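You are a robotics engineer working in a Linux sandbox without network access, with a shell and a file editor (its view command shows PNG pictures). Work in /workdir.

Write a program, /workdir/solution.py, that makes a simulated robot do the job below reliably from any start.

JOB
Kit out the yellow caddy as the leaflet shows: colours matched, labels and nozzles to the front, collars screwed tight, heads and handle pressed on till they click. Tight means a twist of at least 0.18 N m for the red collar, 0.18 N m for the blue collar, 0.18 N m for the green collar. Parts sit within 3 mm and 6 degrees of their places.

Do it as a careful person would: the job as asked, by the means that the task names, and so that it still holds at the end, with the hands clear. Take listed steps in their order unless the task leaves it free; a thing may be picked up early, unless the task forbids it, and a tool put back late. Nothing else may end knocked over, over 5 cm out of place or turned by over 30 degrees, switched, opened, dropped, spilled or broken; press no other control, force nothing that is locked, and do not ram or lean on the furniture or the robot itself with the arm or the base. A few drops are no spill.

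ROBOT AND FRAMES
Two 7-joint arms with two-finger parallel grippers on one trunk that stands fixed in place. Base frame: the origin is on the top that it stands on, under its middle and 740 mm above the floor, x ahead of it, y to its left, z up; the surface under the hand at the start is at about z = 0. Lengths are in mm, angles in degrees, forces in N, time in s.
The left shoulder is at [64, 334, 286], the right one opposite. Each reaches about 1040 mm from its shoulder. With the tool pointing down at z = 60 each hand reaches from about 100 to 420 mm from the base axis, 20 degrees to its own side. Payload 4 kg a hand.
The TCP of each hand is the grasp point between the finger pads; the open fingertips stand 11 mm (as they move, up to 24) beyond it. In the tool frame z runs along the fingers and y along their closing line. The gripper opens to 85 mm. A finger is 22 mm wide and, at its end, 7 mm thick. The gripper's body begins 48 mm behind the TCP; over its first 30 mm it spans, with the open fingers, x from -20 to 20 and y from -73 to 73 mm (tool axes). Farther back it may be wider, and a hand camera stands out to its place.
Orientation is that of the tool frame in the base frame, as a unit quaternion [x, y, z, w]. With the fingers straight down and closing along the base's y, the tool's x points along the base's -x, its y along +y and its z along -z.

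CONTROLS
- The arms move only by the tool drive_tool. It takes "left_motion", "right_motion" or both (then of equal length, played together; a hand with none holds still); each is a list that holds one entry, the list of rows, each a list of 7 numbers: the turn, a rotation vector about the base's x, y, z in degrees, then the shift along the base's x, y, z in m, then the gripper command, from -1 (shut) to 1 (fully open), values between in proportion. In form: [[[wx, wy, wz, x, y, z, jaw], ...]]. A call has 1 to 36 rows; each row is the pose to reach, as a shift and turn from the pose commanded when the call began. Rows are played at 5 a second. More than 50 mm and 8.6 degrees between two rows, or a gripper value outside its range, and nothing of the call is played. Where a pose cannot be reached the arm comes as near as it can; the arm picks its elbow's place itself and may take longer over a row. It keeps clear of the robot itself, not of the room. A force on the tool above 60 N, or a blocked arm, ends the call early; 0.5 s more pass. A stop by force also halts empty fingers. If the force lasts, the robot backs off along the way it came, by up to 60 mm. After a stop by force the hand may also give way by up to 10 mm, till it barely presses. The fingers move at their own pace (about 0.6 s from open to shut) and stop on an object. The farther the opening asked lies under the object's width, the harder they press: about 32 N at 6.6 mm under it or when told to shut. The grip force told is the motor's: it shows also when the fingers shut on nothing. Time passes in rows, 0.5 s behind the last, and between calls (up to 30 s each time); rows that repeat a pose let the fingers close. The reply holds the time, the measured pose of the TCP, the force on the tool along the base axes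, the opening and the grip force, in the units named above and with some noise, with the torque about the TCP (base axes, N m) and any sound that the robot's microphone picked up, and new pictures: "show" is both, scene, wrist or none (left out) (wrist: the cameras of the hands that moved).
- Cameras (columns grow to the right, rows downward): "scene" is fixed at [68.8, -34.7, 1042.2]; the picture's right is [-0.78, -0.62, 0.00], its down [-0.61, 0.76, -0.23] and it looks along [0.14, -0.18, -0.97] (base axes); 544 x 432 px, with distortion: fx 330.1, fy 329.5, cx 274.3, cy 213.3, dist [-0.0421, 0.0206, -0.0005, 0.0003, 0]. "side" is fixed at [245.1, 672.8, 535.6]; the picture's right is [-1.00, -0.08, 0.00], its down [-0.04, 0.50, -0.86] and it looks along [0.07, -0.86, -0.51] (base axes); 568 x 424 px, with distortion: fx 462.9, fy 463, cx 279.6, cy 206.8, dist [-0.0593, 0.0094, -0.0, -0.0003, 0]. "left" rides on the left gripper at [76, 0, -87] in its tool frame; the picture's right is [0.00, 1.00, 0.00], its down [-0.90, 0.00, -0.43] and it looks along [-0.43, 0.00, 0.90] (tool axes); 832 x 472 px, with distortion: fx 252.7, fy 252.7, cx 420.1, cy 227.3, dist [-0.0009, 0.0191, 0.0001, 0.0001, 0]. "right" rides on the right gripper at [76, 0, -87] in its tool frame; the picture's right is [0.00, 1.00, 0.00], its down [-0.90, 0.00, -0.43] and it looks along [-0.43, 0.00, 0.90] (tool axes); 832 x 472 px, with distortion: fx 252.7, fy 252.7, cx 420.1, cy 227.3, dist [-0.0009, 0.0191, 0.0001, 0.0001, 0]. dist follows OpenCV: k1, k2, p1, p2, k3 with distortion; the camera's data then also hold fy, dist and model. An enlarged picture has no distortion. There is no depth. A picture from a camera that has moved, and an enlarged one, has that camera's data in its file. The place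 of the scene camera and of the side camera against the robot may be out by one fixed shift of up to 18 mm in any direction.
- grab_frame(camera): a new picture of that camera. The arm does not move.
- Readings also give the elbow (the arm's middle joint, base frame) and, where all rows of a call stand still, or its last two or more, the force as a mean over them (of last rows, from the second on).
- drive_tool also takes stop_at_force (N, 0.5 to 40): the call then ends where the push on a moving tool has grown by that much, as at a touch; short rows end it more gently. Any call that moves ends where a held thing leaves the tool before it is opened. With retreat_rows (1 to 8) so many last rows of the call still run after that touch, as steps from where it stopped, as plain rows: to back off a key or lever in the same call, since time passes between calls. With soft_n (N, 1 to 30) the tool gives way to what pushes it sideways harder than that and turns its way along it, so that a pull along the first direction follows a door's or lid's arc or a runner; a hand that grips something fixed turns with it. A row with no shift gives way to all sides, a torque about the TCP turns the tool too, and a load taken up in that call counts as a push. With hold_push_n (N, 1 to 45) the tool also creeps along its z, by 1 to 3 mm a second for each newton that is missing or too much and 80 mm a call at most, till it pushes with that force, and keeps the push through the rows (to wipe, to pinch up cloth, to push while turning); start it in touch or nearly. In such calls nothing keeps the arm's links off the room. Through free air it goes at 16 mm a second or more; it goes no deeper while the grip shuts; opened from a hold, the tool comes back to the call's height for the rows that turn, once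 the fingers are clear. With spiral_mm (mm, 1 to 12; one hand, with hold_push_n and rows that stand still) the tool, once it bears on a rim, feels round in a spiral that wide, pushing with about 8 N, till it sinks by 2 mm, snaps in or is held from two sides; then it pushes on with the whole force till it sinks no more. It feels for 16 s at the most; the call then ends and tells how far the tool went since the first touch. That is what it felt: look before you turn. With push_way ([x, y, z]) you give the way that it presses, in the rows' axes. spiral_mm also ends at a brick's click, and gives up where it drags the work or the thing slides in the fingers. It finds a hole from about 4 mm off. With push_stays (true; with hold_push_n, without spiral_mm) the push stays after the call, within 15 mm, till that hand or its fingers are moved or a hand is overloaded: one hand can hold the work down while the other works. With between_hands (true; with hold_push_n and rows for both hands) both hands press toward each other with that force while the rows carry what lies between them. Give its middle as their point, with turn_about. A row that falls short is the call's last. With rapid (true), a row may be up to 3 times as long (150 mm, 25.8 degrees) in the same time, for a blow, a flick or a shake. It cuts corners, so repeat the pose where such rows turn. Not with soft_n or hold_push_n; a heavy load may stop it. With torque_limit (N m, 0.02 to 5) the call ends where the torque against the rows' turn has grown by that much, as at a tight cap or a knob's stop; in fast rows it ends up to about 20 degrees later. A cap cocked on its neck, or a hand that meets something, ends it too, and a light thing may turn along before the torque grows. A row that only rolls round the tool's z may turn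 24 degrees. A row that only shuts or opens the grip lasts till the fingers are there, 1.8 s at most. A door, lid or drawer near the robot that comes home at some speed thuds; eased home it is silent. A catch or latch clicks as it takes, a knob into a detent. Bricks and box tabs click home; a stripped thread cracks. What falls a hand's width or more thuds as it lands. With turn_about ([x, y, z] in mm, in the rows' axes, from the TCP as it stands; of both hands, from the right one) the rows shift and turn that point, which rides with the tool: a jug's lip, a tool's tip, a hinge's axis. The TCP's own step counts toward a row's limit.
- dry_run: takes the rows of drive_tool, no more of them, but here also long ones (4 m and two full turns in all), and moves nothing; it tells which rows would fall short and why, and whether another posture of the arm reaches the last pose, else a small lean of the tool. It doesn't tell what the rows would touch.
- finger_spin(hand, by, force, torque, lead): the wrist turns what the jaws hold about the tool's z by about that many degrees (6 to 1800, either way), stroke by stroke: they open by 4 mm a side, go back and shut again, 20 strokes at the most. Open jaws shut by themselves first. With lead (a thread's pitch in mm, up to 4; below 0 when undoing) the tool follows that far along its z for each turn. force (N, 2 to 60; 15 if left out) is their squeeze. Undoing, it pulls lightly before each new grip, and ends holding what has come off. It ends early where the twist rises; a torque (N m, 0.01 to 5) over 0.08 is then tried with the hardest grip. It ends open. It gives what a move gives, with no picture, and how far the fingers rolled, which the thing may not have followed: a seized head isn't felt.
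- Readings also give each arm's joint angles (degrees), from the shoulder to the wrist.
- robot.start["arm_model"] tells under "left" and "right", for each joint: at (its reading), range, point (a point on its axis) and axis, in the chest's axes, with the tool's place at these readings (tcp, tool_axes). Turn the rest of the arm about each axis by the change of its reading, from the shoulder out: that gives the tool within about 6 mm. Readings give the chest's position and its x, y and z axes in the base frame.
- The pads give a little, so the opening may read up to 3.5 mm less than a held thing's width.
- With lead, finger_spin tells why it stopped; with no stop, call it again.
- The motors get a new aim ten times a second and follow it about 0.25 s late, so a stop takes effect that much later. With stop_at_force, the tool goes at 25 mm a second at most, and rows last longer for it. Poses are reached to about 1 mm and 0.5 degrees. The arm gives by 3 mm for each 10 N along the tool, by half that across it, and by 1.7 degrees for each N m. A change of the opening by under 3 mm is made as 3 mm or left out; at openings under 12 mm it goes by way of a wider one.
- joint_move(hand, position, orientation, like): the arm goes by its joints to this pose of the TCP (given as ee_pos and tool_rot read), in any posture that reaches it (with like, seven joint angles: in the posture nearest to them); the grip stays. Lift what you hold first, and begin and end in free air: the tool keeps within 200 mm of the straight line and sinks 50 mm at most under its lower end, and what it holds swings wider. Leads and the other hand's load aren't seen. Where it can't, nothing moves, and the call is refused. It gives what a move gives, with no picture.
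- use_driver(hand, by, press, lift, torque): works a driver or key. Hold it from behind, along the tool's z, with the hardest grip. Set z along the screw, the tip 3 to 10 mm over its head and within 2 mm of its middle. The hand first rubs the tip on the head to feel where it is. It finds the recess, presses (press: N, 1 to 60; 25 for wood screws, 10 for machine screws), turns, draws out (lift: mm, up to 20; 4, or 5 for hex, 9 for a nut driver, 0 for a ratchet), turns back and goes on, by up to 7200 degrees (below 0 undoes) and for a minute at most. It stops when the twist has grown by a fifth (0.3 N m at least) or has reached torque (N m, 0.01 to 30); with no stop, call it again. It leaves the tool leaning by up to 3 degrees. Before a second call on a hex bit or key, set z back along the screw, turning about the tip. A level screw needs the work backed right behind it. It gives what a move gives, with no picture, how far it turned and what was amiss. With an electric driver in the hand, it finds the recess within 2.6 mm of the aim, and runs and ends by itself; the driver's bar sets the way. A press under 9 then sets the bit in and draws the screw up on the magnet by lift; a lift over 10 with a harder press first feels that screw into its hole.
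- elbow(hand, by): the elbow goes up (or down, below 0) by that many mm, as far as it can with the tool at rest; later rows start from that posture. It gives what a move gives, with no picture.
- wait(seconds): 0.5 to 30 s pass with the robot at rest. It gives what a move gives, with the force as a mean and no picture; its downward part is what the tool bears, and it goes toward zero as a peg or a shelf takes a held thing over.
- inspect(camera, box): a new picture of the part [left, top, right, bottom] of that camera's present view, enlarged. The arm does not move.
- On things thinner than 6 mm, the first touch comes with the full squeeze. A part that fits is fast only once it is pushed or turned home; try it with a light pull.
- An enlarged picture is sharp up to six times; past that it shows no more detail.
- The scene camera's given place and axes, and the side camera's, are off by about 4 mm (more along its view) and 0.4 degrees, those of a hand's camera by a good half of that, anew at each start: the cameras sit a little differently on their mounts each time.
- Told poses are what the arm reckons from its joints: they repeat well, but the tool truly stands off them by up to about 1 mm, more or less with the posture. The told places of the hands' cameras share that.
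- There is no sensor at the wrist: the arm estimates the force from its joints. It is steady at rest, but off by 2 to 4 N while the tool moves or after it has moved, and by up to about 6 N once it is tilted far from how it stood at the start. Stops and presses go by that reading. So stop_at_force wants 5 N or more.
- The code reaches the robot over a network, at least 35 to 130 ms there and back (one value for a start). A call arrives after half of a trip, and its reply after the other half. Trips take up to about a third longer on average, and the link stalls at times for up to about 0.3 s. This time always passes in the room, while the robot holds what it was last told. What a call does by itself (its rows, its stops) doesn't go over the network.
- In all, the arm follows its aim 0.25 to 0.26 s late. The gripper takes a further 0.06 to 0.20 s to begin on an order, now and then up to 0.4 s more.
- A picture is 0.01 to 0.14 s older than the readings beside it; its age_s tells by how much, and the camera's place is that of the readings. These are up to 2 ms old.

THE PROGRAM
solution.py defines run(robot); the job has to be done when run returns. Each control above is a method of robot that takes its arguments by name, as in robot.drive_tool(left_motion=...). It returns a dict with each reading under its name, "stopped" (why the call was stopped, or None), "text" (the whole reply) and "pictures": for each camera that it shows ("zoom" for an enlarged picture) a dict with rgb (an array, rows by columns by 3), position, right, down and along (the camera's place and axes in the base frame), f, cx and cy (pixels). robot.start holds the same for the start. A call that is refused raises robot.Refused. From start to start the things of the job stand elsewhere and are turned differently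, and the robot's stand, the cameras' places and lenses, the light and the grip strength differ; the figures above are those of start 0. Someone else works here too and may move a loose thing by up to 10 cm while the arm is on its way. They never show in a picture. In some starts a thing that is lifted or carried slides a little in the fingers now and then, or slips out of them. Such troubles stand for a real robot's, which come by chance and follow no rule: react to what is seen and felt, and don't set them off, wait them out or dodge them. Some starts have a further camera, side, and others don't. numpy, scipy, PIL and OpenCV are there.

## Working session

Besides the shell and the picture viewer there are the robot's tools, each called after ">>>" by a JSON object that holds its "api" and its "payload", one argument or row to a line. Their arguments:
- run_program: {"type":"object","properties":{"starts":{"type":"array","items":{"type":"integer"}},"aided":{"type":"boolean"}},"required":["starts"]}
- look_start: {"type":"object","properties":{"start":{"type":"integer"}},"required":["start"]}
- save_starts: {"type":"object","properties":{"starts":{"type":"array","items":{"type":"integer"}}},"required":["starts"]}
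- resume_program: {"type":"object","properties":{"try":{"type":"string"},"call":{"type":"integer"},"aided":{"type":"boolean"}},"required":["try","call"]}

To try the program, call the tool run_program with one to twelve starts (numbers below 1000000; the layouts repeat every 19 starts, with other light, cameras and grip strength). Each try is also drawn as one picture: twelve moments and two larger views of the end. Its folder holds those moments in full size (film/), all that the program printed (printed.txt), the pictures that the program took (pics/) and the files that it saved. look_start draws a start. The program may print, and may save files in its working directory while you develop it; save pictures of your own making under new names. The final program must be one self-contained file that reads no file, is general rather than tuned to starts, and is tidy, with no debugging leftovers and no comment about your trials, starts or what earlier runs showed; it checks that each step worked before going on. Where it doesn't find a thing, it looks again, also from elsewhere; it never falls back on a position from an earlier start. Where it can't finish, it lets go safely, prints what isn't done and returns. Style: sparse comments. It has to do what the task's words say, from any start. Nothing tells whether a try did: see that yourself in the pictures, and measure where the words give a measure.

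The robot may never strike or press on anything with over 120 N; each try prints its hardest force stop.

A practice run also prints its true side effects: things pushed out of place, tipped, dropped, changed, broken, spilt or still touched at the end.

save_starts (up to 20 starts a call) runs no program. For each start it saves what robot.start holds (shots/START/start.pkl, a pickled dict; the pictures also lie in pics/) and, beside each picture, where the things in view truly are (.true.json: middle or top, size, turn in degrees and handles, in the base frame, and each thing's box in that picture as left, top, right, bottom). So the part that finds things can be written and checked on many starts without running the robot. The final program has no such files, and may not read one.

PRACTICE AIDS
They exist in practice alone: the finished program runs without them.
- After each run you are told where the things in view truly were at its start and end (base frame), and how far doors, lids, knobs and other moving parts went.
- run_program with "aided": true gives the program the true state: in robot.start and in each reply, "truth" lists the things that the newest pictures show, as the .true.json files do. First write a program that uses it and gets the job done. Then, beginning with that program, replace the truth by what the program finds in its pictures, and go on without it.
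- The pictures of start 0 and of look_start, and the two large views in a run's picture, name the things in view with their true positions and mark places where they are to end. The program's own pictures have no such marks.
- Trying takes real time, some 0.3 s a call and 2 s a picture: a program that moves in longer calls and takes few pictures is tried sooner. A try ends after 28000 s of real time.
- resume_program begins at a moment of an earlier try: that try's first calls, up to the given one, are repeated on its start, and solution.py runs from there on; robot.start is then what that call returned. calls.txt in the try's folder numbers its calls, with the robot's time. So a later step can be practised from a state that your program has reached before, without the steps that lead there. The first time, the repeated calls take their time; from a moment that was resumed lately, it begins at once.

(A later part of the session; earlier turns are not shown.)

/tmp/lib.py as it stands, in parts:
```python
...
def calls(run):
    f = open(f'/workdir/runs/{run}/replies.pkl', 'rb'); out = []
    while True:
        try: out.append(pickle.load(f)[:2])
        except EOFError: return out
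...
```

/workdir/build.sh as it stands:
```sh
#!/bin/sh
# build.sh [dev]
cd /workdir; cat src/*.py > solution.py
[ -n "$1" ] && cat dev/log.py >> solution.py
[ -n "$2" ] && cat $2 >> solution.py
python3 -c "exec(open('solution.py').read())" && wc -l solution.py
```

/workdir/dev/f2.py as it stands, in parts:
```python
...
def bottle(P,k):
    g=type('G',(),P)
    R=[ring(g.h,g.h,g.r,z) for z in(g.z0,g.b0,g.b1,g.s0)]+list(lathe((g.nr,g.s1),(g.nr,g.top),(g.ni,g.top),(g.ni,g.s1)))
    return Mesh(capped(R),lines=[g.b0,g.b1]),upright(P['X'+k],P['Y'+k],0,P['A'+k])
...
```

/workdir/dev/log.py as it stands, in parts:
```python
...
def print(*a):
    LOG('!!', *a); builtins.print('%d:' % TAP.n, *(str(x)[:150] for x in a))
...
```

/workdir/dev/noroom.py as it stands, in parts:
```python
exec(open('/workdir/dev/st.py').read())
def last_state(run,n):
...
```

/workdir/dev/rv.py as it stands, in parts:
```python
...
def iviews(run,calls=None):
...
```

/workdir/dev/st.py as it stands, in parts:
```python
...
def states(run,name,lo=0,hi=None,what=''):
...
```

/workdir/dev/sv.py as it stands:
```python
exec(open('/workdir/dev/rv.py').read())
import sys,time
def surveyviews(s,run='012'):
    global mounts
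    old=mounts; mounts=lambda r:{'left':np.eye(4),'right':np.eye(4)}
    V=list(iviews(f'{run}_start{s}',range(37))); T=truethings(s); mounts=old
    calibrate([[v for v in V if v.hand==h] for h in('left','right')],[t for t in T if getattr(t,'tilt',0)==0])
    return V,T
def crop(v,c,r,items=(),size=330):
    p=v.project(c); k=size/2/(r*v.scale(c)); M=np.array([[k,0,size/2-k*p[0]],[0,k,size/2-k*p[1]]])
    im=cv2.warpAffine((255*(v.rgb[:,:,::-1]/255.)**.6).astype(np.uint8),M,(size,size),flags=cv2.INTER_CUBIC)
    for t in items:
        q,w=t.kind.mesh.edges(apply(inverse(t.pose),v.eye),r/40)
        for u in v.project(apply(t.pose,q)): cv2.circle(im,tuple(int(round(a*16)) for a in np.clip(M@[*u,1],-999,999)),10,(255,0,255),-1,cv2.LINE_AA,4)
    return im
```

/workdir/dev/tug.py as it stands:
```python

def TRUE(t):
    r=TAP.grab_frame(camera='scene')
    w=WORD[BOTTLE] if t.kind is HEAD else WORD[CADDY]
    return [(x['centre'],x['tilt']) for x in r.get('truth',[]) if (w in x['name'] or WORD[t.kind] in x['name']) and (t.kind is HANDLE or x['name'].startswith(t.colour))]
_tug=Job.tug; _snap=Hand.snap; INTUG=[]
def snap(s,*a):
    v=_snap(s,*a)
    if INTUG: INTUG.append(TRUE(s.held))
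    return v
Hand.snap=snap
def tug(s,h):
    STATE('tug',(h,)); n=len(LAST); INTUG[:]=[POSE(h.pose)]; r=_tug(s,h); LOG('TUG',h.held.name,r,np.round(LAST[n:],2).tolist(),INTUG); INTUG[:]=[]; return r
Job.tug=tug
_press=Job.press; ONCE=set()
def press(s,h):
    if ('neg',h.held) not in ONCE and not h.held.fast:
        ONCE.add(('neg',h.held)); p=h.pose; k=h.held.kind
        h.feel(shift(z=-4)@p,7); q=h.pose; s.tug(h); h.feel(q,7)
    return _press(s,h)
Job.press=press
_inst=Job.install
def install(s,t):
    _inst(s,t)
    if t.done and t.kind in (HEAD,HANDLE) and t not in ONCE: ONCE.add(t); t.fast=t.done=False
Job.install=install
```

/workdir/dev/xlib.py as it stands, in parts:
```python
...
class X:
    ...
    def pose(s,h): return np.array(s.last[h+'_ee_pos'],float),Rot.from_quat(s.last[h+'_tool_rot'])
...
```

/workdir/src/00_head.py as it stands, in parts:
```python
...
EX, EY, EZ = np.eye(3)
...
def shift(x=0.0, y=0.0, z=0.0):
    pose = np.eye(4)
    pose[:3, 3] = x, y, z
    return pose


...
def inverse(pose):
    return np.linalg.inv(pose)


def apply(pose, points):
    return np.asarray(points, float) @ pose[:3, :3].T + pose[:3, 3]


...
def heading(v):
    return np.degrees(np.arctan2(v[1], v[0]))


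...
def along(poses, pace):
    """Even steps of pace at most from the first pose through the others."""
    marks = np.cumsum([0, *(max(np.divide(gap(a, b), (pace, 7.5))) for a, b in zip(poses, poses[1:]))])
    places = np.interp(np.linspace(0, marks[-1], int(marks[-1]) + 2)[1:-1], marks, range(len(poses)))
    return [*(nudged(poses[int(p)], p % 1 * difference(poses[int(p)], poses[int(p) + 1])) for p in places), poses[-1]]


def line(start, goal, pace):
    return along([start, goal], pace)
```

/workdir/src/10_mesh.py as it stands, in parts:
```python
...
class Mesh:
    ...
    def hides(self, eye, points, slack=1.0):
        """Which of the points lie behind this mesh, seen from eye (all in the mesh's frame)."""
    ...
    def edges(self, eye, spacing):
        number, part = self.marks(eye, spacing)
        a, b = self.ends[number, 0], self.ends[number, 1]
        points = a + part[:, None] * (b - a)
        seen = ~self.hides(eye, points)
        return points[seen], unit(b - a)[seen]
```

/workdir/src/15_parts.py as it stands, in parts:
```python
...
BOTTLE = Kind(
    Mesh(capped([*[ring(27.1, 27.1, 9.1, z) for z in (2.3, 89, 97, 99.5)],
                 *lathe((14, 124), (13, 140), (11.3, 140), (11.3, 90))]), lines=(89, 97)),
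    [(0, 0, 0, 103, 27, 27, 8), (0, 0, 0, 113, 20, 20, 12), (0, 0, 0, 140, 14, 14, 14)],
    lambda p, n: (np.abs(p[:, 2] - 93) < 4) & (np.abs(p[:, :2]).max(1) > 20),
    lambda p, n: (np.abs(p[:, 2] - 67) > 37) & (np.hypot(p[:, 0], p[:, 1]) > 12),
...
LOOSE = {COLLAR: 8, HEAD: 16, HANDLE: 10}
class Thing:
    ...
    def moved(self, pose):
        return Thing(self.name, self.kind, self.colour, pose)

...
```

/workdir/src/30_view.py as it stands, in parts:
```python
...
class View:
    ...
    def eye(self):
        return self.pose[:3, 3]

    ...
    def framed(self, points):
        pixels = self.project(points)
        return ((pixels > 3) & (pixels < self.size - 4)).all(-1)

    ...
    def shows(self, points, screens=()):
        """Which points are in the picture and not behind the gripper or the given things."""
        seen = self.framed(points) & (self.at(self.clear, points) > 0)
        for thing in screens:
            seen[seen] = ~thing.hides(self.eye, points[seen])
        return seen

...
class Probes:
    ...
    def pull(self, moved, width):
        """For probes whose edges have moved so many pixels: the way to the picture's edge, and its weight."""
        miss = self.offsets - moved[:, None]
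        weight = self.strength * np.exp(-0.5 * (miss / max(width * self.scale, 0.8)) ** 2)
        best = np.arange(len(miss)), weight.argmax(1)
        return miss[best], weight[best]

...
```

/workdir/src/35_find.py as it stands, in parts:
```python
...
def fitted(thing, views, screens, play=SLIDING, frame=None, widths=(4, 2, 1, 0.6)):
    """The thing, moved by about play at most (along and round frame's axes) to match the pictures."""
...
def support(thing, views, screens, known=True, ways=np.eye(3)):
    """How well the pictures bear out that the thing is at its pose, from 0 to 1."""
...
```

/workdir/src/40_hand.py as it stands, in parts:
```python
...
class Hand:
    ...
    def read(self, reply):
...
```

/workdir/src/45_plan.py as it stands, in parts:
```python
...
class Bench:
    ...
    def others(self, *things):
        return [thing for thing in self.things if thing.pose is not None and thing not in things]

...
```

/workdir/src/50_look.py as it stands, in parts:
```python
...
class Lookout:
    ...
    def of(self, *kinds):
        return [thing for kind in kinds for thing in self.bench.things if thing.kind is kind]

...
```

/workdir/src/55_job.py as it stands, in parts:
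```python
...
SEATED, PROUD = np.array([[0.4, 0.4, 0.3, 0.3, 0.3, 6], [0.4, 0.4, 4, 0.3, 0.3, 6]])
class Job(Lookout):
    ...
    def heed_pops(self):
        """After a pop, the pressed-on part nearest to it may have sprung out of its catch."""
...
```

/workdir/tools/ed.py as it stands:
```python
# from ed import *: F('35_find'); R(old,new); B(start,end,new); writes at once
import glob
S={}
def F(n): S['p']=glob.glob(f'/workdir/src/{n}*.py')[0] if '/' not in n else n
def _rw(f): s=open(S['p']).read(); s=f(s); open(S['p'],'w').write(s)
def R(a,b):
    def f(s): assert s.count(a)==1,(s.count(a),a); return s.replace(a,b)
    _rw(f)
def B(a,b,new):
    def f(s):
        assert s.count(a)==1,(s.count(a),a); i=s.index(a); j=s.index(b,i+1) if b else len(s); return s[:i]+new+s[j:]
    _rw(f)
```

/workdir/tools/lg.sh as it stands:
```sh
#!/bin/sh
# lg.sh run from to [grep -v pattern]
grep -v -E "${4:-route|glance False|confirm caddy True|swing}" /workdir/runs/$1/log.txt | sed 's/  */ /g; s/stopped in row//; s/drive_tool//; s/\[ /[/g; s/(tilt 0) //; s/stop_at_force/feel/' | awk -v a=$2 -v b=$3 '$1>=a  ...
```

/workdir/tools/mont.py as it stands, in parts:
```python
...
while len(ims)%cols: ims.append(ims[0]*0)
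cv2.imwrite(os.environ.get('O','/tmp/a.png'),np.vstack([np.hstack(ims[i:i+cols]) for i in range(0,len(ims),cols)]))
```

```bash
cd /workdir; export OMP_NUM_THREADS=1 OPENBLAS_NUM_THREADS=1; sed -n 60,100p src/10_mesh.py; grep -n "^HEAD" -A14 src/15_parts.py; cat > /tmp/t.py <<'E'
exec(open('/workdir/dev/st.py').read())
run='038_start113'; ims=[]
for job,(h,),n in states(run,'tug',590,620):
    v=next(iviews(run,[n+1])); b=h.held.base.base.base; mesh=b.kind.mesh
    p,w=mesh.edges(apply(inverse(b.pose), v.eye), np.sqrt(mesh.radius) / 3.5); p=apply(b.pose,p)
    print(n,len(p),v.framed(b.hull).any(),v.shows(p).sum(),v.shows(p,job.bench.others(b)).sum(),[(o.name,o.hides(v.eye,p).sum()) for o in job.bench.others(b) if o.hides(v.eye,p).any()])
    ims.append(crop(v,b.middle+30*EZ,50,[b,h.held],550))
cv2.imwrite('/tmp/a.png',np.hstack(ims))
E
python3 /tmp/t.py
```

```text
            ends += [np.stack([rings, after], 2), np.stack([rings[:-1], rings[1:]], 2)]
            sides += [np.stack([padded[:-1], padded[1:]], 2), np.stack([np.roll(number, 1, 1), number], 2)]
        self.quads = np.vstack(quads)
        self.ends = np.vstack([e.reshape(-1, 2, 3) for e in ends])
        self.sides = np.vstack([s.reshape(-1, 2) for s in sides])
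        cross = np.cross(self.quads[:, 2] - self.quads[:, 0], self.quads[:, 3] - self.quads[:, 1])
        self.normals, self.areas = unit(cross), np.linalg.norm(cross, axis=1) / 2
        self.sharp = (np.einsum("ij,ij->i", *self.normals[self.sides.T]) < 0.62) | np.equal(*self.sides.T)
        for z in lines:
            self.sharp |= np.abs(self.ends[:, :, 2] - z).max(1) < 0.01
        self.corners = self.quads.reshape(-1, 3)
        self.low, self.high = self.corners.min(0), self.corners.max(0)
        self.middle = (self.low + self.high) / 2
        self.radius = np.linalg.norm(self.corners - self.middle, axis=1).max()

    def hides(self, eye, points, slack=1.0):
        """Which of the points lie behind this mesh, seen from eye (all in the mesh's frame)."""
        quads = self.quads - eye
        depth = np.einsum("ij,ij->i", self.normals, quads[:, 0])
        front = (depth < 0) & (self.areas > 0.3)
        quads, rays = quads[front], points - eye
        walls = unit(np.cross(quads, np.roll(quads, -1, 1))).astype(np.float32)
        ways = unit(rays).astype(np.float32)
        inside = np.ones((len(points), len(quads)), bool)
        for k in range(4):
            inside &= ways @ walls[:, k].T <= 1e-7
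        i, j = np.nonzero(inside)
        hit = depth[front][j] / np.minimum(np.einsum("ij,ij->i", ways[i], self.normals[front][j]), -1e-6)
        hidden = np.zeros(len(points), bool)
        hidden[i[hit < np.linalg.norm(rays[i], axis=1) - slack]] = True
        return hidden

    def marks(self, eye, spacing):
        """Edge numbers and fractions of points along the outlines and creases that face eye."""
        front = (np.einsum("ij,ij->i", self.normals, self.quads[:, 0] - eye) < 0)[self.sides]
        shown = np.nonzero((front[:, 0] != front[:, 1]) | (self.sharp & front.any(1)))[0]
        lengths = np.r_[0, np.cumsum(np.linalg.norm(np.diff(self.ends[shown], axis=1)[:, 0], axis=1))]
        places = np.arange(spacing / 2, lengths[-1], spacing)
        k = np.searchsorted(lengths, places) - 1
        return shown[k], (places - lengths[k]) / (lengths[k + 1] - lengths[k])

110:HEAD = Kind(
111-    Mesh(slab([(20.2, 14), (26.2, 22), (18.4, 37.4), (-0.3, 42.6), (-34.7, 38.5), (-34.7, 21.4), (-11, 14)], 11.8, 1.2),
112-         lathe((7, 8), (7, 0), (10.5, 0), (10.5, 15), n=4),
113-         slab([(-46.2, 23.1), (-46.2, 36.8), (-34.8, 36.8), (-34.8, 23.1)], 7.9, 1.5),
114-         slab([(-23.3, 18), (-26.2, -0.4), (-33, 1.8), (-33.3, 21.7)], 5.5),
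115-         slab([(-26.2, -0.4), (-41.7, -18.6), (-44.1, -15.9), (-33, 1.8)], 5.5), lines=(37.4,)),
116-    [(0, -4, 14, 42, 12, 31, 1), (0, 0, 0, 14, 10.4, 10.4, 10.4), (0, -40, 23, 38, 8, 6.5, 1),
117-     (0, -29, 0, 20, 5.5, 5, 1), (0, -37, -19, 0, 5.5, 7, 1)],
118-    lambda p, n: (p[:, 1] > -34.75) & ((p[:, 1] > -20) | (p[:, 2] > 22)),
119-    lambda p, n: (p[:, 1] < -38) | ((p[:, 1] < -20) & (p[:, 2] < 8)),
120-    [((0, -1, 28), EX, 24, (15, 10, 3), 0), ((0, -10, 26), EY, 71.5, (9, 5, 1), 30), ((0, 0, 21), EZ, 42.5, (9, 5), 40),
121-     *[((0, 0, 3), axis, 21, (4,), 100) for axis in (EX, EY)], ((0, -46, 30), EZ, 13.7, (4,), 200)],
122-    [turn(EY, 90), turn(EY, -90), turn(EX, 174.3)], 1, False)
123:HEAD.rests[0] = shift(z=35.3 - RACK_TOP) @ turn(EX, 3.7)
124-
125-BRUSH = Kind(
126-    Mesh(capped(lathe((18, 0), (18, 23.4), (18.9, 23.5), (18.9, 31), (7.2, 40), (9.7, 110), (6, 118), n=5))),
127-    [(0, 0, 0, 34, 19, 19, 19), (0, 0, 0, 118, 9.3, 9.3, 9.3)],
128-    lambda p, n: p[:, 2] > 23, None,
129-    [((0, 0, 100), EX, 18.3, (18, 7), 0), ((0, 0, 70), EX, 16.5, (6, 3), 50), ((0, 0, 27), EX, 37.5, (8, 4), 80)],
130-    [turn(EX, 90), turn(EX, 96.4)], 24)
131-
132-PUMICE = Kind(
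133-    Mesh(capped([ring(27.5 - e, 12.8 - e, 4.3 - e, z, 2) for e, z in ((1.6, 0), (0, 2.5), (0, 72.4), (1.6, 75))])),
134-    [(0, 0, 0, 75, 27.5, 13, 3)],
135-    None, None,
136-    [((0, 0, z), axis, width, (18, 8, 3), cost)
137-     for z, cost in ((60, 0), (20, 80)) for axis, width in ((EX, 55), (EY, 26))],
592 268 True 253 155 [('caddy', np.int64(25)), ('green dip tube', np.int64(47)), ('green collar', np.int64(87)), ('green head', np.int64(84))]
612 267 True 248 145 [('caddy', np.int64(21)), ('green dip tube', np.int64(57)), ('green collar', np.int64(83)), ('green head', np.int64(96))]
```

View /tmp/a.png

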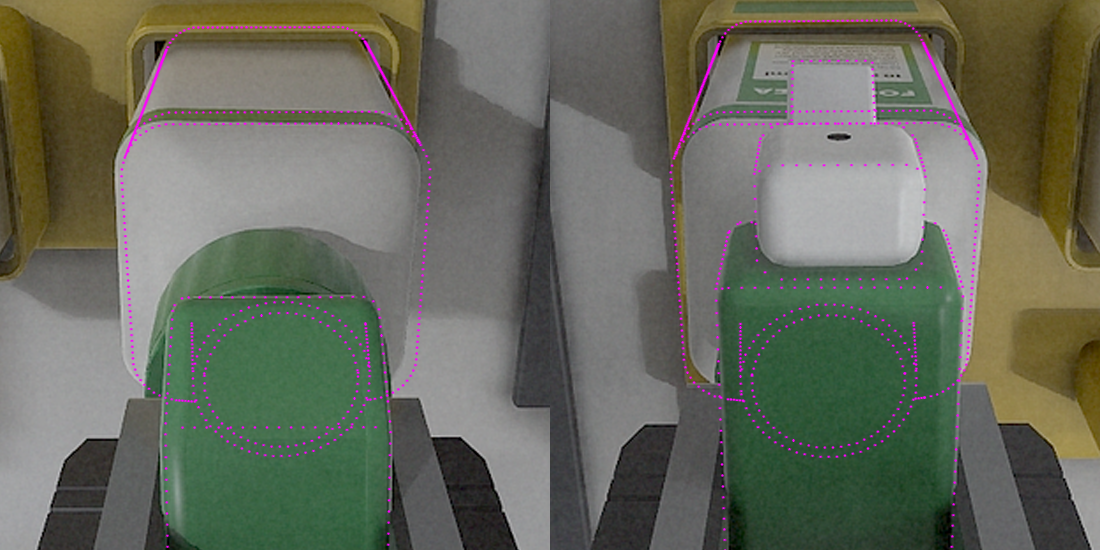

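```bash
cd /workdir; export OMP_NUM_THREADS=1 OPENBLAS_NUM_THREADS=1; cat > /tmp/t.py <<'E'
exec(open('/workdir/dev/st.py').read())
for s in sys.argv[1:]:
    run=f'038_start{s}'
    C=list(open(f'/workdir/runs/{run}/calls.txt')); L=[l for l in open(f'/workdir/runs/{run}/log.txt') if 'TUG' in l]
    S=list(states(run,'tug'))
    N=[[k for k in range(n+1,n+9) if 'inspect' in C[k-1]][:2] for _,_,n in S]
    V={v.n:v for v in iviews(run,sum(N,[]))}
    for (job,(h,),n),(a,b),l in zip(S,N,L):
        T=eval('['+l.split("',",1)[1]); rise=T[1][0][0][2]-T[0][0][0][2]
        thing=h.held; base=next((p for p in job.of(BOTTLE) if p.colour==thing.colour),job.caddy); others=job.bench.others(base)
        out=[]
        for play,ways in ((SEATED,np.eye(3)),(SEATED,EZ[None]),(np.array([.4,.4,.3,.3,.3,.5]),EZ[None])):
            def tried(pose,v,play):
                thing.pose=v.tool@h.hold
                m=fitted(base.moved(pose),[v],others,play,widths=(1.5,.8,.5)); return support(m,[v],others,ways=ways),m.pose
            s0,p=tried(base.pose,V[a],SEATED); s1,_=tried(p,V[b],play); s2,_=tried(V[b].tool@inverse(V[a].tool)@p,V[b],play)
            out.append('%.2f st %.2f fo %.2f |'%(s0,s1/s0,s2/s0))
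        print(rise>6,thing.name[-4:],s,n,'%4.0f'%heading(h.pose[:,0]),*out)
E
(python3 /tmp/t.py 112 113 114 & python3 /tmp/t.py 115 116 117; wait) | sort
```

```text
False head 112 450   -3 0.87 st 1.01 fo 0.55 | 0.76 st 0.99 fo 0.44 | 0.76 st 0.99 fo 0.38 |
False head 113 447 -176 0.89 st 1.00 fo 0.67 | 0.74 st 0.96 fo 0.39 | 0.74 st 0.96 fo 0.38 |
False head 114 705 -178 0.70 st 1.01 fo 0.63 | 0.43 st 0.99 fo 0.43 | 0.43 st 0.99 fo 0.12 |
False head 116 531    4 0.86 st 0.91 fo 0.51 | 0.75 st 0.90 fo 0.30 | 0.75 st 0.90 fo 0.24 |
False head 117 642 -179 0.90 st 1.01 fo 0.61 | 0.75 st 0.99 fo 0.26 | 0.75 st 0.99 fo 0.28 |
False ndle 112 722   88 0.75 st 1.01 fo 0.84 | 0.75 st 1.02 fo 0.71 | 0.75 st 1.02 fo 0.72 |
False ndle 113 795  -87 0.70 st 1.02 fo 0.85 | 0.69 st 1.00 fo 0.78 | 0.69 st 1.00 fo 0.78 |
False ndle 114 1260   92 0.75 st 1.00 fo 0.80 | 0.75 st 1.01 fo 0.68 | 0.75 st 1.01 fo 0.69 |
False ndle 115 770  -84 0.74 st 1.02 fo 0.82 | 0.72 st 1.01 fo 0.76 | 0.72 st 1.01 fo 0.75 |
False ndle 116 765   93 0.75 st 0.98 fo 0.67 | 0.75 st 0.99 fo 0.54 | 0.75 st 0.99 fo 0.55 |
False ndle 117 887  -88 0.74 st 1.02 fo 0.84 | 0.73 st 1.01 fo 0.74 | 0.73 st 1.01 fo 0.73 |
True head 112 500   -2 0.78 st 0.66 fo 0.96 | 0.66 st 0.33 fo 0.91 | 0.66 st 0.27 fo 0.91 |
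True head 112 537   -2 0.90 st 0.60 fo 0.86 | 0.76 st 0.25 fo 0.75 | 0.76 st 0.12 fo 0.73 |
True head 112 581   -2 0.88 st 0.59 fo 1.01 | 0.73 st 0.27 fo 1.03 | 0.73 st 0.18 fo 1.01 |
True head 112 603   -1 0.80 st 0.67 fo 1.00 | 0.67 st 0.31 fo 1.01 | 0.67 st 0.38 fo 1.01 |
True head 112 626   -2 0.84 st 0.64 fo 0.97 | 0.72 st 0.29 fo 1.01 | 0.72 st 0.46 fo 1.01 |
True head 113 411 -177 0.90 st 0.79 fo 1.00 | 0.76 st 0.53 fo 0.99 | 0.76 st 0.37 fo 0.99 |
True head 113 516    2 0.77 st 0.62 fo 0.89 | 0.70 st 0.16 fo 0.77 | 0.70 st 0.14 fo 0.77 |
True head 113 539    2 0.79 st 0.63 fo 1.02 | 0.67 st 0.21 fo 1.03 | 0.67 st 0.15 fo 1.03 |
True head 113 557    2 0.79 st 0.58 fo 1.00 | 0.68 st 0.19 fo 0.99 | 0.68 st 0.12 fo 0.99 |
True head 113 592    2 0.80 st 0.68 fo 1.01 | 0.69 st 0.30 fo 1.01 | 0.69 st 0.22 fo 1.01 |
True head 113 612 -178 0.88 st 0.81 fo 1.04 | 0.75 st 0.49 fo 1.02 | 0.75 st 0.44 fo 1.02 |
True head 113 662    3 0.78 st 0.67 fo 1.01 | 0.65 st 0.32 fo 1.00 | 0.65 st 0.44 fo 1.00 |
True head 114 1028    2 0.81 st 0.66 fo 1.00 | 0.70 st 0.25 fo 0.99 | 0.70 st 0.18 fo 0.99 |
True head 114 1047    1 0.82 st 0.61 fo 0.99 | 0.74 st 0.20 fo 0.96 | 0.74 st 0.14 fo 0.96 |
True head 114 1120 -178 0.89 st 0.71 fo 1.01 | 0.75 st 0.46 fo 1.01 | 0.75 st 0.36 fo 1.01 |
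True head 114 1142    2 0.81 st 0.65 fo 1.01 | 0.71 st 0.23 fo 0.99 | 0.71 st 0.15 fo 0.99 |
True head 114 651    2 0.81 st 0.64 fo 0.97 | 0.70 st 0.32 fo 0.94 | 0.70 st 0.43 fo 0.94 |
True head 114 819 -178 0.88 st 0.75 fo 1.02 | 0.74 st 0.41 fo 1.03 | 0.74 st 0.41 fo 1.03 |
True head 114 851 -178 0.89 st 0.77 fo 1.02 | 0.76 st 0.51 fo 1.01 | 0.76 st 0.37 fo 1.01 |
True head 115 502    6 0.82 st 0.67 fo 0.98 | 0.70 st 0.32 fo 0.94 | 0.70 st 0.16 fo 0.94 |
True head 115 539    5 0.79 st 0.71 fo 1.02 | 0.65 st 0.34 fo 1.06 | 0.65 st 0.29 fo 1.06 |
True head 115 580    6 0.81 st 0.66 fo 0.86 | 0.72 st 0.23 fo 0.78 | 0.72 st 0.15 fo 0.78 |
True head 115 602    6 0.82 st 0.67 fo 1.01 | 0.71 st 0.26 fo 1.00 | 0.71 st 0.15 fo 1.00 |
True head 115 620    5 0.81 st 0.66 fo 0.98 | 0.70 st 0.28 fo 0.96 | 0.70 st 0.19 fo 0.96 |
True head 115 642    6 0.82 st 0.66 fo 0.98 | 0.70 st 0.26 fo 0.99 | 0.70 st 0.15 fo 0.98 |
True head 116 488    4 0.83 st 0.61 fo 0.91 | 0.72 st 0.26 fo 0.82 | 0.72 st 0.19 fo 0.82 |
True head 116 575    4 0.78 st 0.63 fo 0.89 | 0.70 st 0.23 fo 0.79 | 0.70 st 0.13 fo 0.79 |
True head 116 613    4 0.76 st 0.71 fo 1.00 | 0.63 st 0.35 fo 1.01 | 0.63 st 0.29 fo 1.00 |
True head 116 631    3 0.79 st 0.68 fo 1.01 | 0.67 st 0.32 fo 1.01 | 0.67 st 0.27 fo 1.01 |
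True head 116 649    4 0.78 st 0.66 fo 1.01 | 0.66 st 0.31 fo 1.03 | 0.66 st 0.19 fo 1.03 |
True head 117 462 -179 0.90 st 0.77 fo 1.01 | 0.75 st 0.44 fo 1.02 | 0.75 st 0.37 fo 1.01 |
True head 117 521    1 0.77 st 0.64 fo 0.84 | 0.68 st 0.29 fo 0.75 | 0.68 st 0.35 fo 0.76 |
True head 117 579 -179 0.89 st 0.79 fo 1.02 | 0.75 st 0.49 fo 1.02 | 0.75 st 0.43 fo 1.02 |
True head 117 610 -179 0.89 st 0.77 fo 1.02 | 0.76 st 0.50 fo 1.01 | 0.76 st 0.36 fo 1.01 |
True head 117 684    1 0.78 st 0.70 fo 1.00 | 0.67 st 0.32 fo 0.98 | 0.67 st 0.19 fo 0.98 |
True head 117 704    1 0.79 st 0.66 fo 1.00 | 0.68 st 0.26 fo 1.00 | 0.68 st 0.19 fo 1.00 |
True head 117 724    1 0.78 st 0.67 fo 1.00 | 0.68 st 0.30 fo 0.99 | 0.68 st 0.14 fo 0.99 |
True ndle 112 740   88 0.74 st 0.73 fo 0.99 | 0.74 st 0.62 fo 0.96 | 0.74 st 0.63 fo 0.96 |
True ndle 113 814  -87 0.68 st 0.76 fo 0.97 | 0.65 st 0.71 fo 0.95 | 0.65 st 0.71 fo 0.95 |
True ndle 114 1277   92 0.75 st 0.55 fo 0.80 | 0.76 st 0.51 fo 0.76 | 0.76 st 0.51 fo 0.76 |
True ndle 115 789  -84 0.75 st 0.76 fo 0.81 | 0.72 st 0.65 fo 0.78 | 0.72 st 0.65 fo 0.78 |
True ndle 116 783   93 0.74 st 0.68 fo 0.67 | 0.73 st 0.57 fo 0.71 | 0.73 st 0.57 fo 0.70 |
True ndle 117 1005   92 0.71 st 0.66 fo 0.63 | 0.72 st 0.67 fo 0.67 | 0.72 st 0.67 fo 0.67 |
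True ndle 117 1053   91 0.70 st 0.69 fo 0.58 | 0.70 st 0.70 fo 0.59 | 0.70 st 0.70 fo 0.59 |
True ndle 117 1106   90 0.74 st 0.57 fo 0.67 | 0.73 st 0.46 fo 0.63 | 0.73 st 0.46 fo 0.61 |
True ndle 117 906  -88 0.76 st 0.69 fo 0.68 | 0.73 st 0.66 fo 0.74 | 0.73 st 0.66 fo 0.76 |
True ndle 117 958  -89 0.70 st 0.74 fo 0.76 | 0.69 st 0.65 fo 0.76 | 0.69 st 0.65 fo 0.77 |
```

```bash
cd /workdir; PYTHONPATH=tools python3 - <<'E'
from ed import *
F('55')
B("    def tug(self, hand):","    def heed_pops(self):",'''    def tug(self, hand):
        """Tries the held part with a light pull. Tells whether its bottle, or the caddy, came along."""
        base = next((bottle for bottle in self.of(BOTTLE) if bottle.colour == hand.held.colour), self.caddy)
        others, start, drawn = self.bench.others(base), hand.pose, shift(z=LOOSE[hand.held.kind]) @ hand.pose

        def measure(guess):
            views = [hand.snap(base.middle, base.kind.mesh.radius)]
            match = fitted(guess, views, others, SEATED, widths=(1.5, 0.8, 0.5))
            return support(match, views, others, ways=EZ[None]), match

        before, resting = measure(base)
        hand.play(line(start, drawn, 4))
        follows = measure(resting)[0] < 0.8 * before
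        if follows:
            hand.play(line(drawn, start, 4), drawn)
        return follows

''')
E
grep -n "def line" -A8 src/*.py | head -14
cat > dev/tug2.py <<'E'

Job.press=_press
E
cat dev/tug.py dev/tug2.py > /tmp/x.py; ./build.sh dev /tmp/x.py
```

```text
src/00_head.py:115:def line(start, goal, pace):
src/00_head.py-116-    return along([start, goal], pace)
--
src/55_job.py:120:    def line_up(self, hand, place, height):
src/55_job.py-121-        """Brings the held thing over its seat, or over another place. Gives the thing's pose there."""
src/55_job.py-122-        thing, sure = hand.held, place is not None
src/55_job.py-123-        for _ in range(4):
src/55_job.py-124-            goal = self.goal(thing) if place is None else place
src/55_job.py-125-            cost, spin = self.bench.landing(hand, goal)
src/55_job.py-126-            if cost >= NEVER + 300 and place is None:
src/55_job.py-127-                raise Trouble(f"the {thing.name} lies badly in the fingers")
src/55_job.py-128-            over, size = shift(z=height) @ goal @ spin @ inverse(hand.hold), 45 + thing.kind.mesh.radius / 5
2095 solution.py
```

```bash
cd /workdir; grep "====\|!!\|transfer" runs/038_start114/log.txt | cut -c1-150 | sed -n 1,70p
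```

```text
  36    41    transfer blue bottle left (442 -37 97|-9 0) w 54.0/70.0 c 0
  72   121  install ======== blue bottle done=True cpu 4
  72   121    transfer green bottle right (127 49 97|38 0) w 54.0/70.0 c 0
 100   166  !! Setback: the green bottle slipped out
 171   267    transfer red bottle right (264 165 97|17 0) w 54.0/70.0 c 0
 218   341  install ======== red bottle done=True
 218   341    transfer green bottle right (190 150 97|58 0) w 54.0/70.0 c 0
 246   378  install ======== green bottle done=True
 253   386    transfer red dip tube right (286 -317 167|122 8) w 12/28 c 0
 287   435  install ======== red dip tube done=True
 287   435    transfer blue dip tube right (318 -371 167|62 0) w 12/28 c 0
 326   485  install ======== blue dip tube done=True
 326   485    transfer green dip tube right (350 -426 167|10 0) w 12/28 c 0
 365   538  install ======== green dip tube done=True
 365   538    transfer red collar right (197 -443 37|16 23) w 36/44 c 49
 396   582  install ======== red collar done=False
 396   582    transfer blue collar right (226 -498 35|44 15) w 36/52 c 12 cpu 3
 489   712  install ======== blue collar done=False cpu 6
 489   712    transfer green collar left (163 -387 35|-151 22) w 36/52 c 12
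 533   776  install ======== green collar done=False cpu 3
 533   776    transfer blue collar left (251 -57 170|-73 0) w 36/52 c 0
 557   868  install ======== blue collar done=True
 557   868    transfer red collar left (249 36 170|-103 0) w 36/52 c 0
 582   958  install ======== red collar done=True
 582   958    transfer green collar left (254 -149 170|-118 0) w 36/52 c 0
 606  1050  install ======== green collar done=True
 606  1050    transfer red head right (291 -460 73|31 4) w 24.0/40.0 c 0
 665  1123  install ======== red head done=True
 665  1123    transfer blue head left (233 -346 84|-150 19) w 24.0/40.0 c 24
 718  1189  install ======== blue head done=True
 718  1189    transfer green head right (222 -405 36|-153 16) w 71.5/85.0 c 55 stop (437 -35 12|120 90) cpu 15
 752  1250    transfer green head right (223 -404 37|-152 13) w 71.5/85.0 c 55 stop (437 -35 12|120 90) cpu 15
 760  1277    transfer green head left (218 -397 33|-153 14) w 71.5/85.0 c 43 stop (450 -8 12|-90 90) cpu 15
 809  1357  install ======== green head done=False cpu 47
 809  1357    transfer blue head left (250 -58 195|-178 0) w 24.0/40.0 c 0
 842  1406  install ======== blue head done=False
 842  1406    transfer red head left (246 35 195|-179 0) w 24.0/40.0 c 0
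 874  1452  install ======== red head done=False
 874  1452    transfer green head right (440 -45 22|90 45) w 71.5/85.0 c 55
 941  1524  !! Setback: the green head could not be lined up
 998  1610    transfer blue head right (249 -61 195|3 1) w 24.0/40.0 c 0
1039  1665  install ======== blue head done=True
1039  1665    transfer red head right (247 32 195|1 0) w 24.0/40.0 c 0
1058  1684  install ======== red head done=True
1058  1684    transfer green head left (156 134 20|36 45) w 71.5/85.0 c 43
1109  1747  install ======== green head done=False cpu 4
1109  1747    transfer green head left (253 -149 211|-178 0) w 24.0/40.0 c 0
1112  1752    transfer green head left (253 -149 202|-179 0) w 24.0/40.0 c 0
1134  1774  install ======== green head done=True
1134  1774    transfer green head left (253 -150 195|2 0) w 24.0/40.0 c 0
1153  1797  install ======== green head done=True
1159  1806    transfer pumice block left (343 179 62|-102 8) w 55/71 c 0
1191  1848  install ======== pumice block done=True cpu 3
1191  1848    transfer brush right (119 257 106|-51 23) w 18.3/34.3 c 0
1234  1908  install ======== brush done=True
1234  1908    transfer handle right (388 -365 239|-60 8) w 20/36 c 10
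1273  1955  install ======== handle done=True
1273  1955    transfer handle right (330 -55 243|92 8) w 20/36 c 10
1289  1969  install ======== handle done=True
1311  1997  !! CRASH tion.py", line 1996, in f
```

```bash
cd /workdir; tools/lg.sh 038_start114 874 1000 | cut -c1-200 | head -50; echo; tools/lg.sh 038_start114 397 489 | cut -c1-200 | head -40
```

```text
874 inspect red head True at [237.4 33.6 169.6] yaw -89 lean 0.5 ERR [-0.6 -0.4 0.6] 0.3 (tilt 1) sup 0.73
874 install ======== red head done=False
874 transfer green head right (440 -45 22|90 45) w 71.5/85.0 c 55
898 elbow {'hand': 'right', 'by': 45.62032090890844} -13.9 None
900 elbow {'hand': 'right', 'by': 68.98844421086139} -12.2 None
902 elbow {'hand': 'right', 'by': 41.05224041901995} -12.4 None
905 elbow {'hand': 'right', 'by': 32.74222543277057} -12.1 None
907 elbow {'hand': 'right', 'by': 42.10958873142675} -15.2 None
909 elbow {'hand': 'right', 'by': 51.94131727971277} -17.1 None
911 elbow {'hand': 'right', 'by': 74.13965600015845} -20.1 None
913 elbow {'hand': 'right', 'by': 88.2061479852804} -14.1 None
914 confirm green head True at [439.8 -20.1 13.4] yaw -77 lean 88.5 ERR [-1.2 -0.1 1.4] -37.3 (tilt 90) sup 0.73
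914 confirm green head True at [439.9 -20.1 13.4] yaw -77 lean 88.5 ERR [-1.1 -0.1 1.4] -37.3 (tilt 90) sup 0.82
916 .  {'feel': 12} right [440.3, -44.0, 24.0] F [-0.1, -1.5, -0.1] w 84.9 []
917 take green head w 74.1 q [-2.4 52.1 -18.6 117.5 -81.1 28.8 160.2]
919 elbow {'hand': 'right', 'by': 67.98171780816807} -10.1 None
925 check_hold green head at [243. -151. 215.5] yaw -83 lean 10.8 ERR [-0. -0. 0.5] 1.6 (tilt 11) sup 0.74 [5.4 2.4 4.8 3.5 -6.2 -9.2]
926 confirm green collar True at [253.3 -150.2 146.6] yaw -89 lean 0.2 ERR [0.3 -1.2 0.6] 0.0 sup 0.82
930 check_hold green head at [243.6 -151.1 220.5] yaw -89 lean 7.4 ERR [-1.4 -1.1 -1.5] 1.8 (tilt 4) sup 0.71 [-2.3 -0.6 3.7 1.2 7. 0.3]
931 confirm green collar True at [253.5 -149.7 146.6] yaw -88 lean 0.2 ERR [0.5 -0.7 0.6] -0.0 sup 0.83
935 check_hold green head at [244.8 -150.5 224.1] yaw -89 lean 6.8 ERR [-0.2 0.5 0.1] -0.0 (tilt 5) sup 0.73 [2.8 0.6 -3.5 -0.5 -6.8 0.5]
936 confirm green collar True at [253.3 -149.6 146.6] yaw -88 lean 0.2 ERR [0.3 -0.6 0.6] -0.0 sup 0.81
940 check_hold green head at [243.1 -153.3 220.5] yaw -88 lean 6.4 ERR [-0.9 -1.3 -1.5] 1.4 (tilt 3) sup 0.72 [-2.4 -0.5 3.8 0.6 6.3 -0.4]
941 confirm green collar True at [253.3 -150.1 146.6] yaw -88 lean 0.2 ERR [0.3 -1.1 0.6] -0.0 sup 0.83
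941 !! Setback: the green head could not be lined up
945 elbow {'hand': 'right', 'by': 55.64806177684422} -13.1 None
949 check_hold green head at [140.1 119.7 37.3] yaw -173 lean 94.5 ERR [0.1 -2.3 -2.7] 174.0 (tilt 86) sup 0.51 [-3.8 -0.6 2.9 -1.7 5. 0.1]
954 check_hold green head at [140.5 120.2 39. ] yaw 115 lean 90.0 ERR [2.5 -0.8 -3. ] 102.6 (tilt 82) sup 0.30 [-0. -0. 0. -0. 0. 0.]
957 .  {'feel': 7} right [168.9, 134.0, 27.3] F [-0.1, -0.2, 5.3] w 67.3 []
970 spot green head True at [138.1 120.7 11.8] yaw 66 lean 90.0 ERR [0.1 -1.3 -0.2] -19.7 (tilt 90) sup 0.72 cpu 6
997 elbow {'hand': 'left', 'by': 77.38064231489372} -36.2 None
998 spot green head True at [138.1 120.8 11.8] yaw 26 lean 90.0 ERR [0.1 -1.2 -0.2] -60.0 (tilt 90) sup 0.71 cpu 7
998 transfer blue head right (249 -61 195|3 1) w 24.0/40.0 c 0

423 elbow {'hand': 'left', 'by': 63.67717877224668} -28.7 None
425 elbow {'hand': 'left', 'by': 78.75336021313376} -14.4 None
453 spot blue collar True at [222.9 -500.6 18.6] yaw -1 lean 0.0 ERR [-1.1 0.4 -0.4] -0.0 sup 0.81
470 .  {'feel': 12} right [225.7, -497.1, 36.4] F [0.1, 0.9, 1.8] w 52.1 []
472 take blue collar w 34.7 q [-10.8 31.9 21.3 143.6 18.2 10.9 55.2] cpu 5
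483 check_hold blue collar at [250.9 -60.8 221.3] yaw 47 lean 0.5 ERR [-0.1 -0.8 0.3] -0.0 sup 0.88 [-0. 0.2 0. 0.3 0.6 -0.1]
484 confirm blue dip tube True at [250.5 -58.1 103.2] yaw 32 lean 0.1 ERR [0.5 -1.1 0.2] 0.0 sup 0.68
487 .  {'feel': 7} right [247.1, -54.8, 170.9] F [-0.1, -0.9, 2.1] w 34.7 [' 11 (right hand): FORCE']
489 install ======== blue collar done=False cpu 6
489 transfer green collar left (163 -387 35|-151 22) w 36/52 c 12
```

```bash
cd /workdir; PYTHONPATH=tools python3 - <<'E'
from ed import *
F('55')
R("""        for _ in range(4):
            goal = self.goal(thing) if place is None else place""","""        for within in (5, 6, 9, 12):
            goal = self.goal(thing) if place is None else place""")
R("@ goal @ spin @ inverse(hand.hold))) < 5:","@ goal @ spin @ inverse(hand.hold))) < within:")
E
./build.sh dev /tmp/x.py; df -h /workdir | tail -1
```

```text
2095 solution.py
/dev/vda        252G   12G   70G  15% /
```

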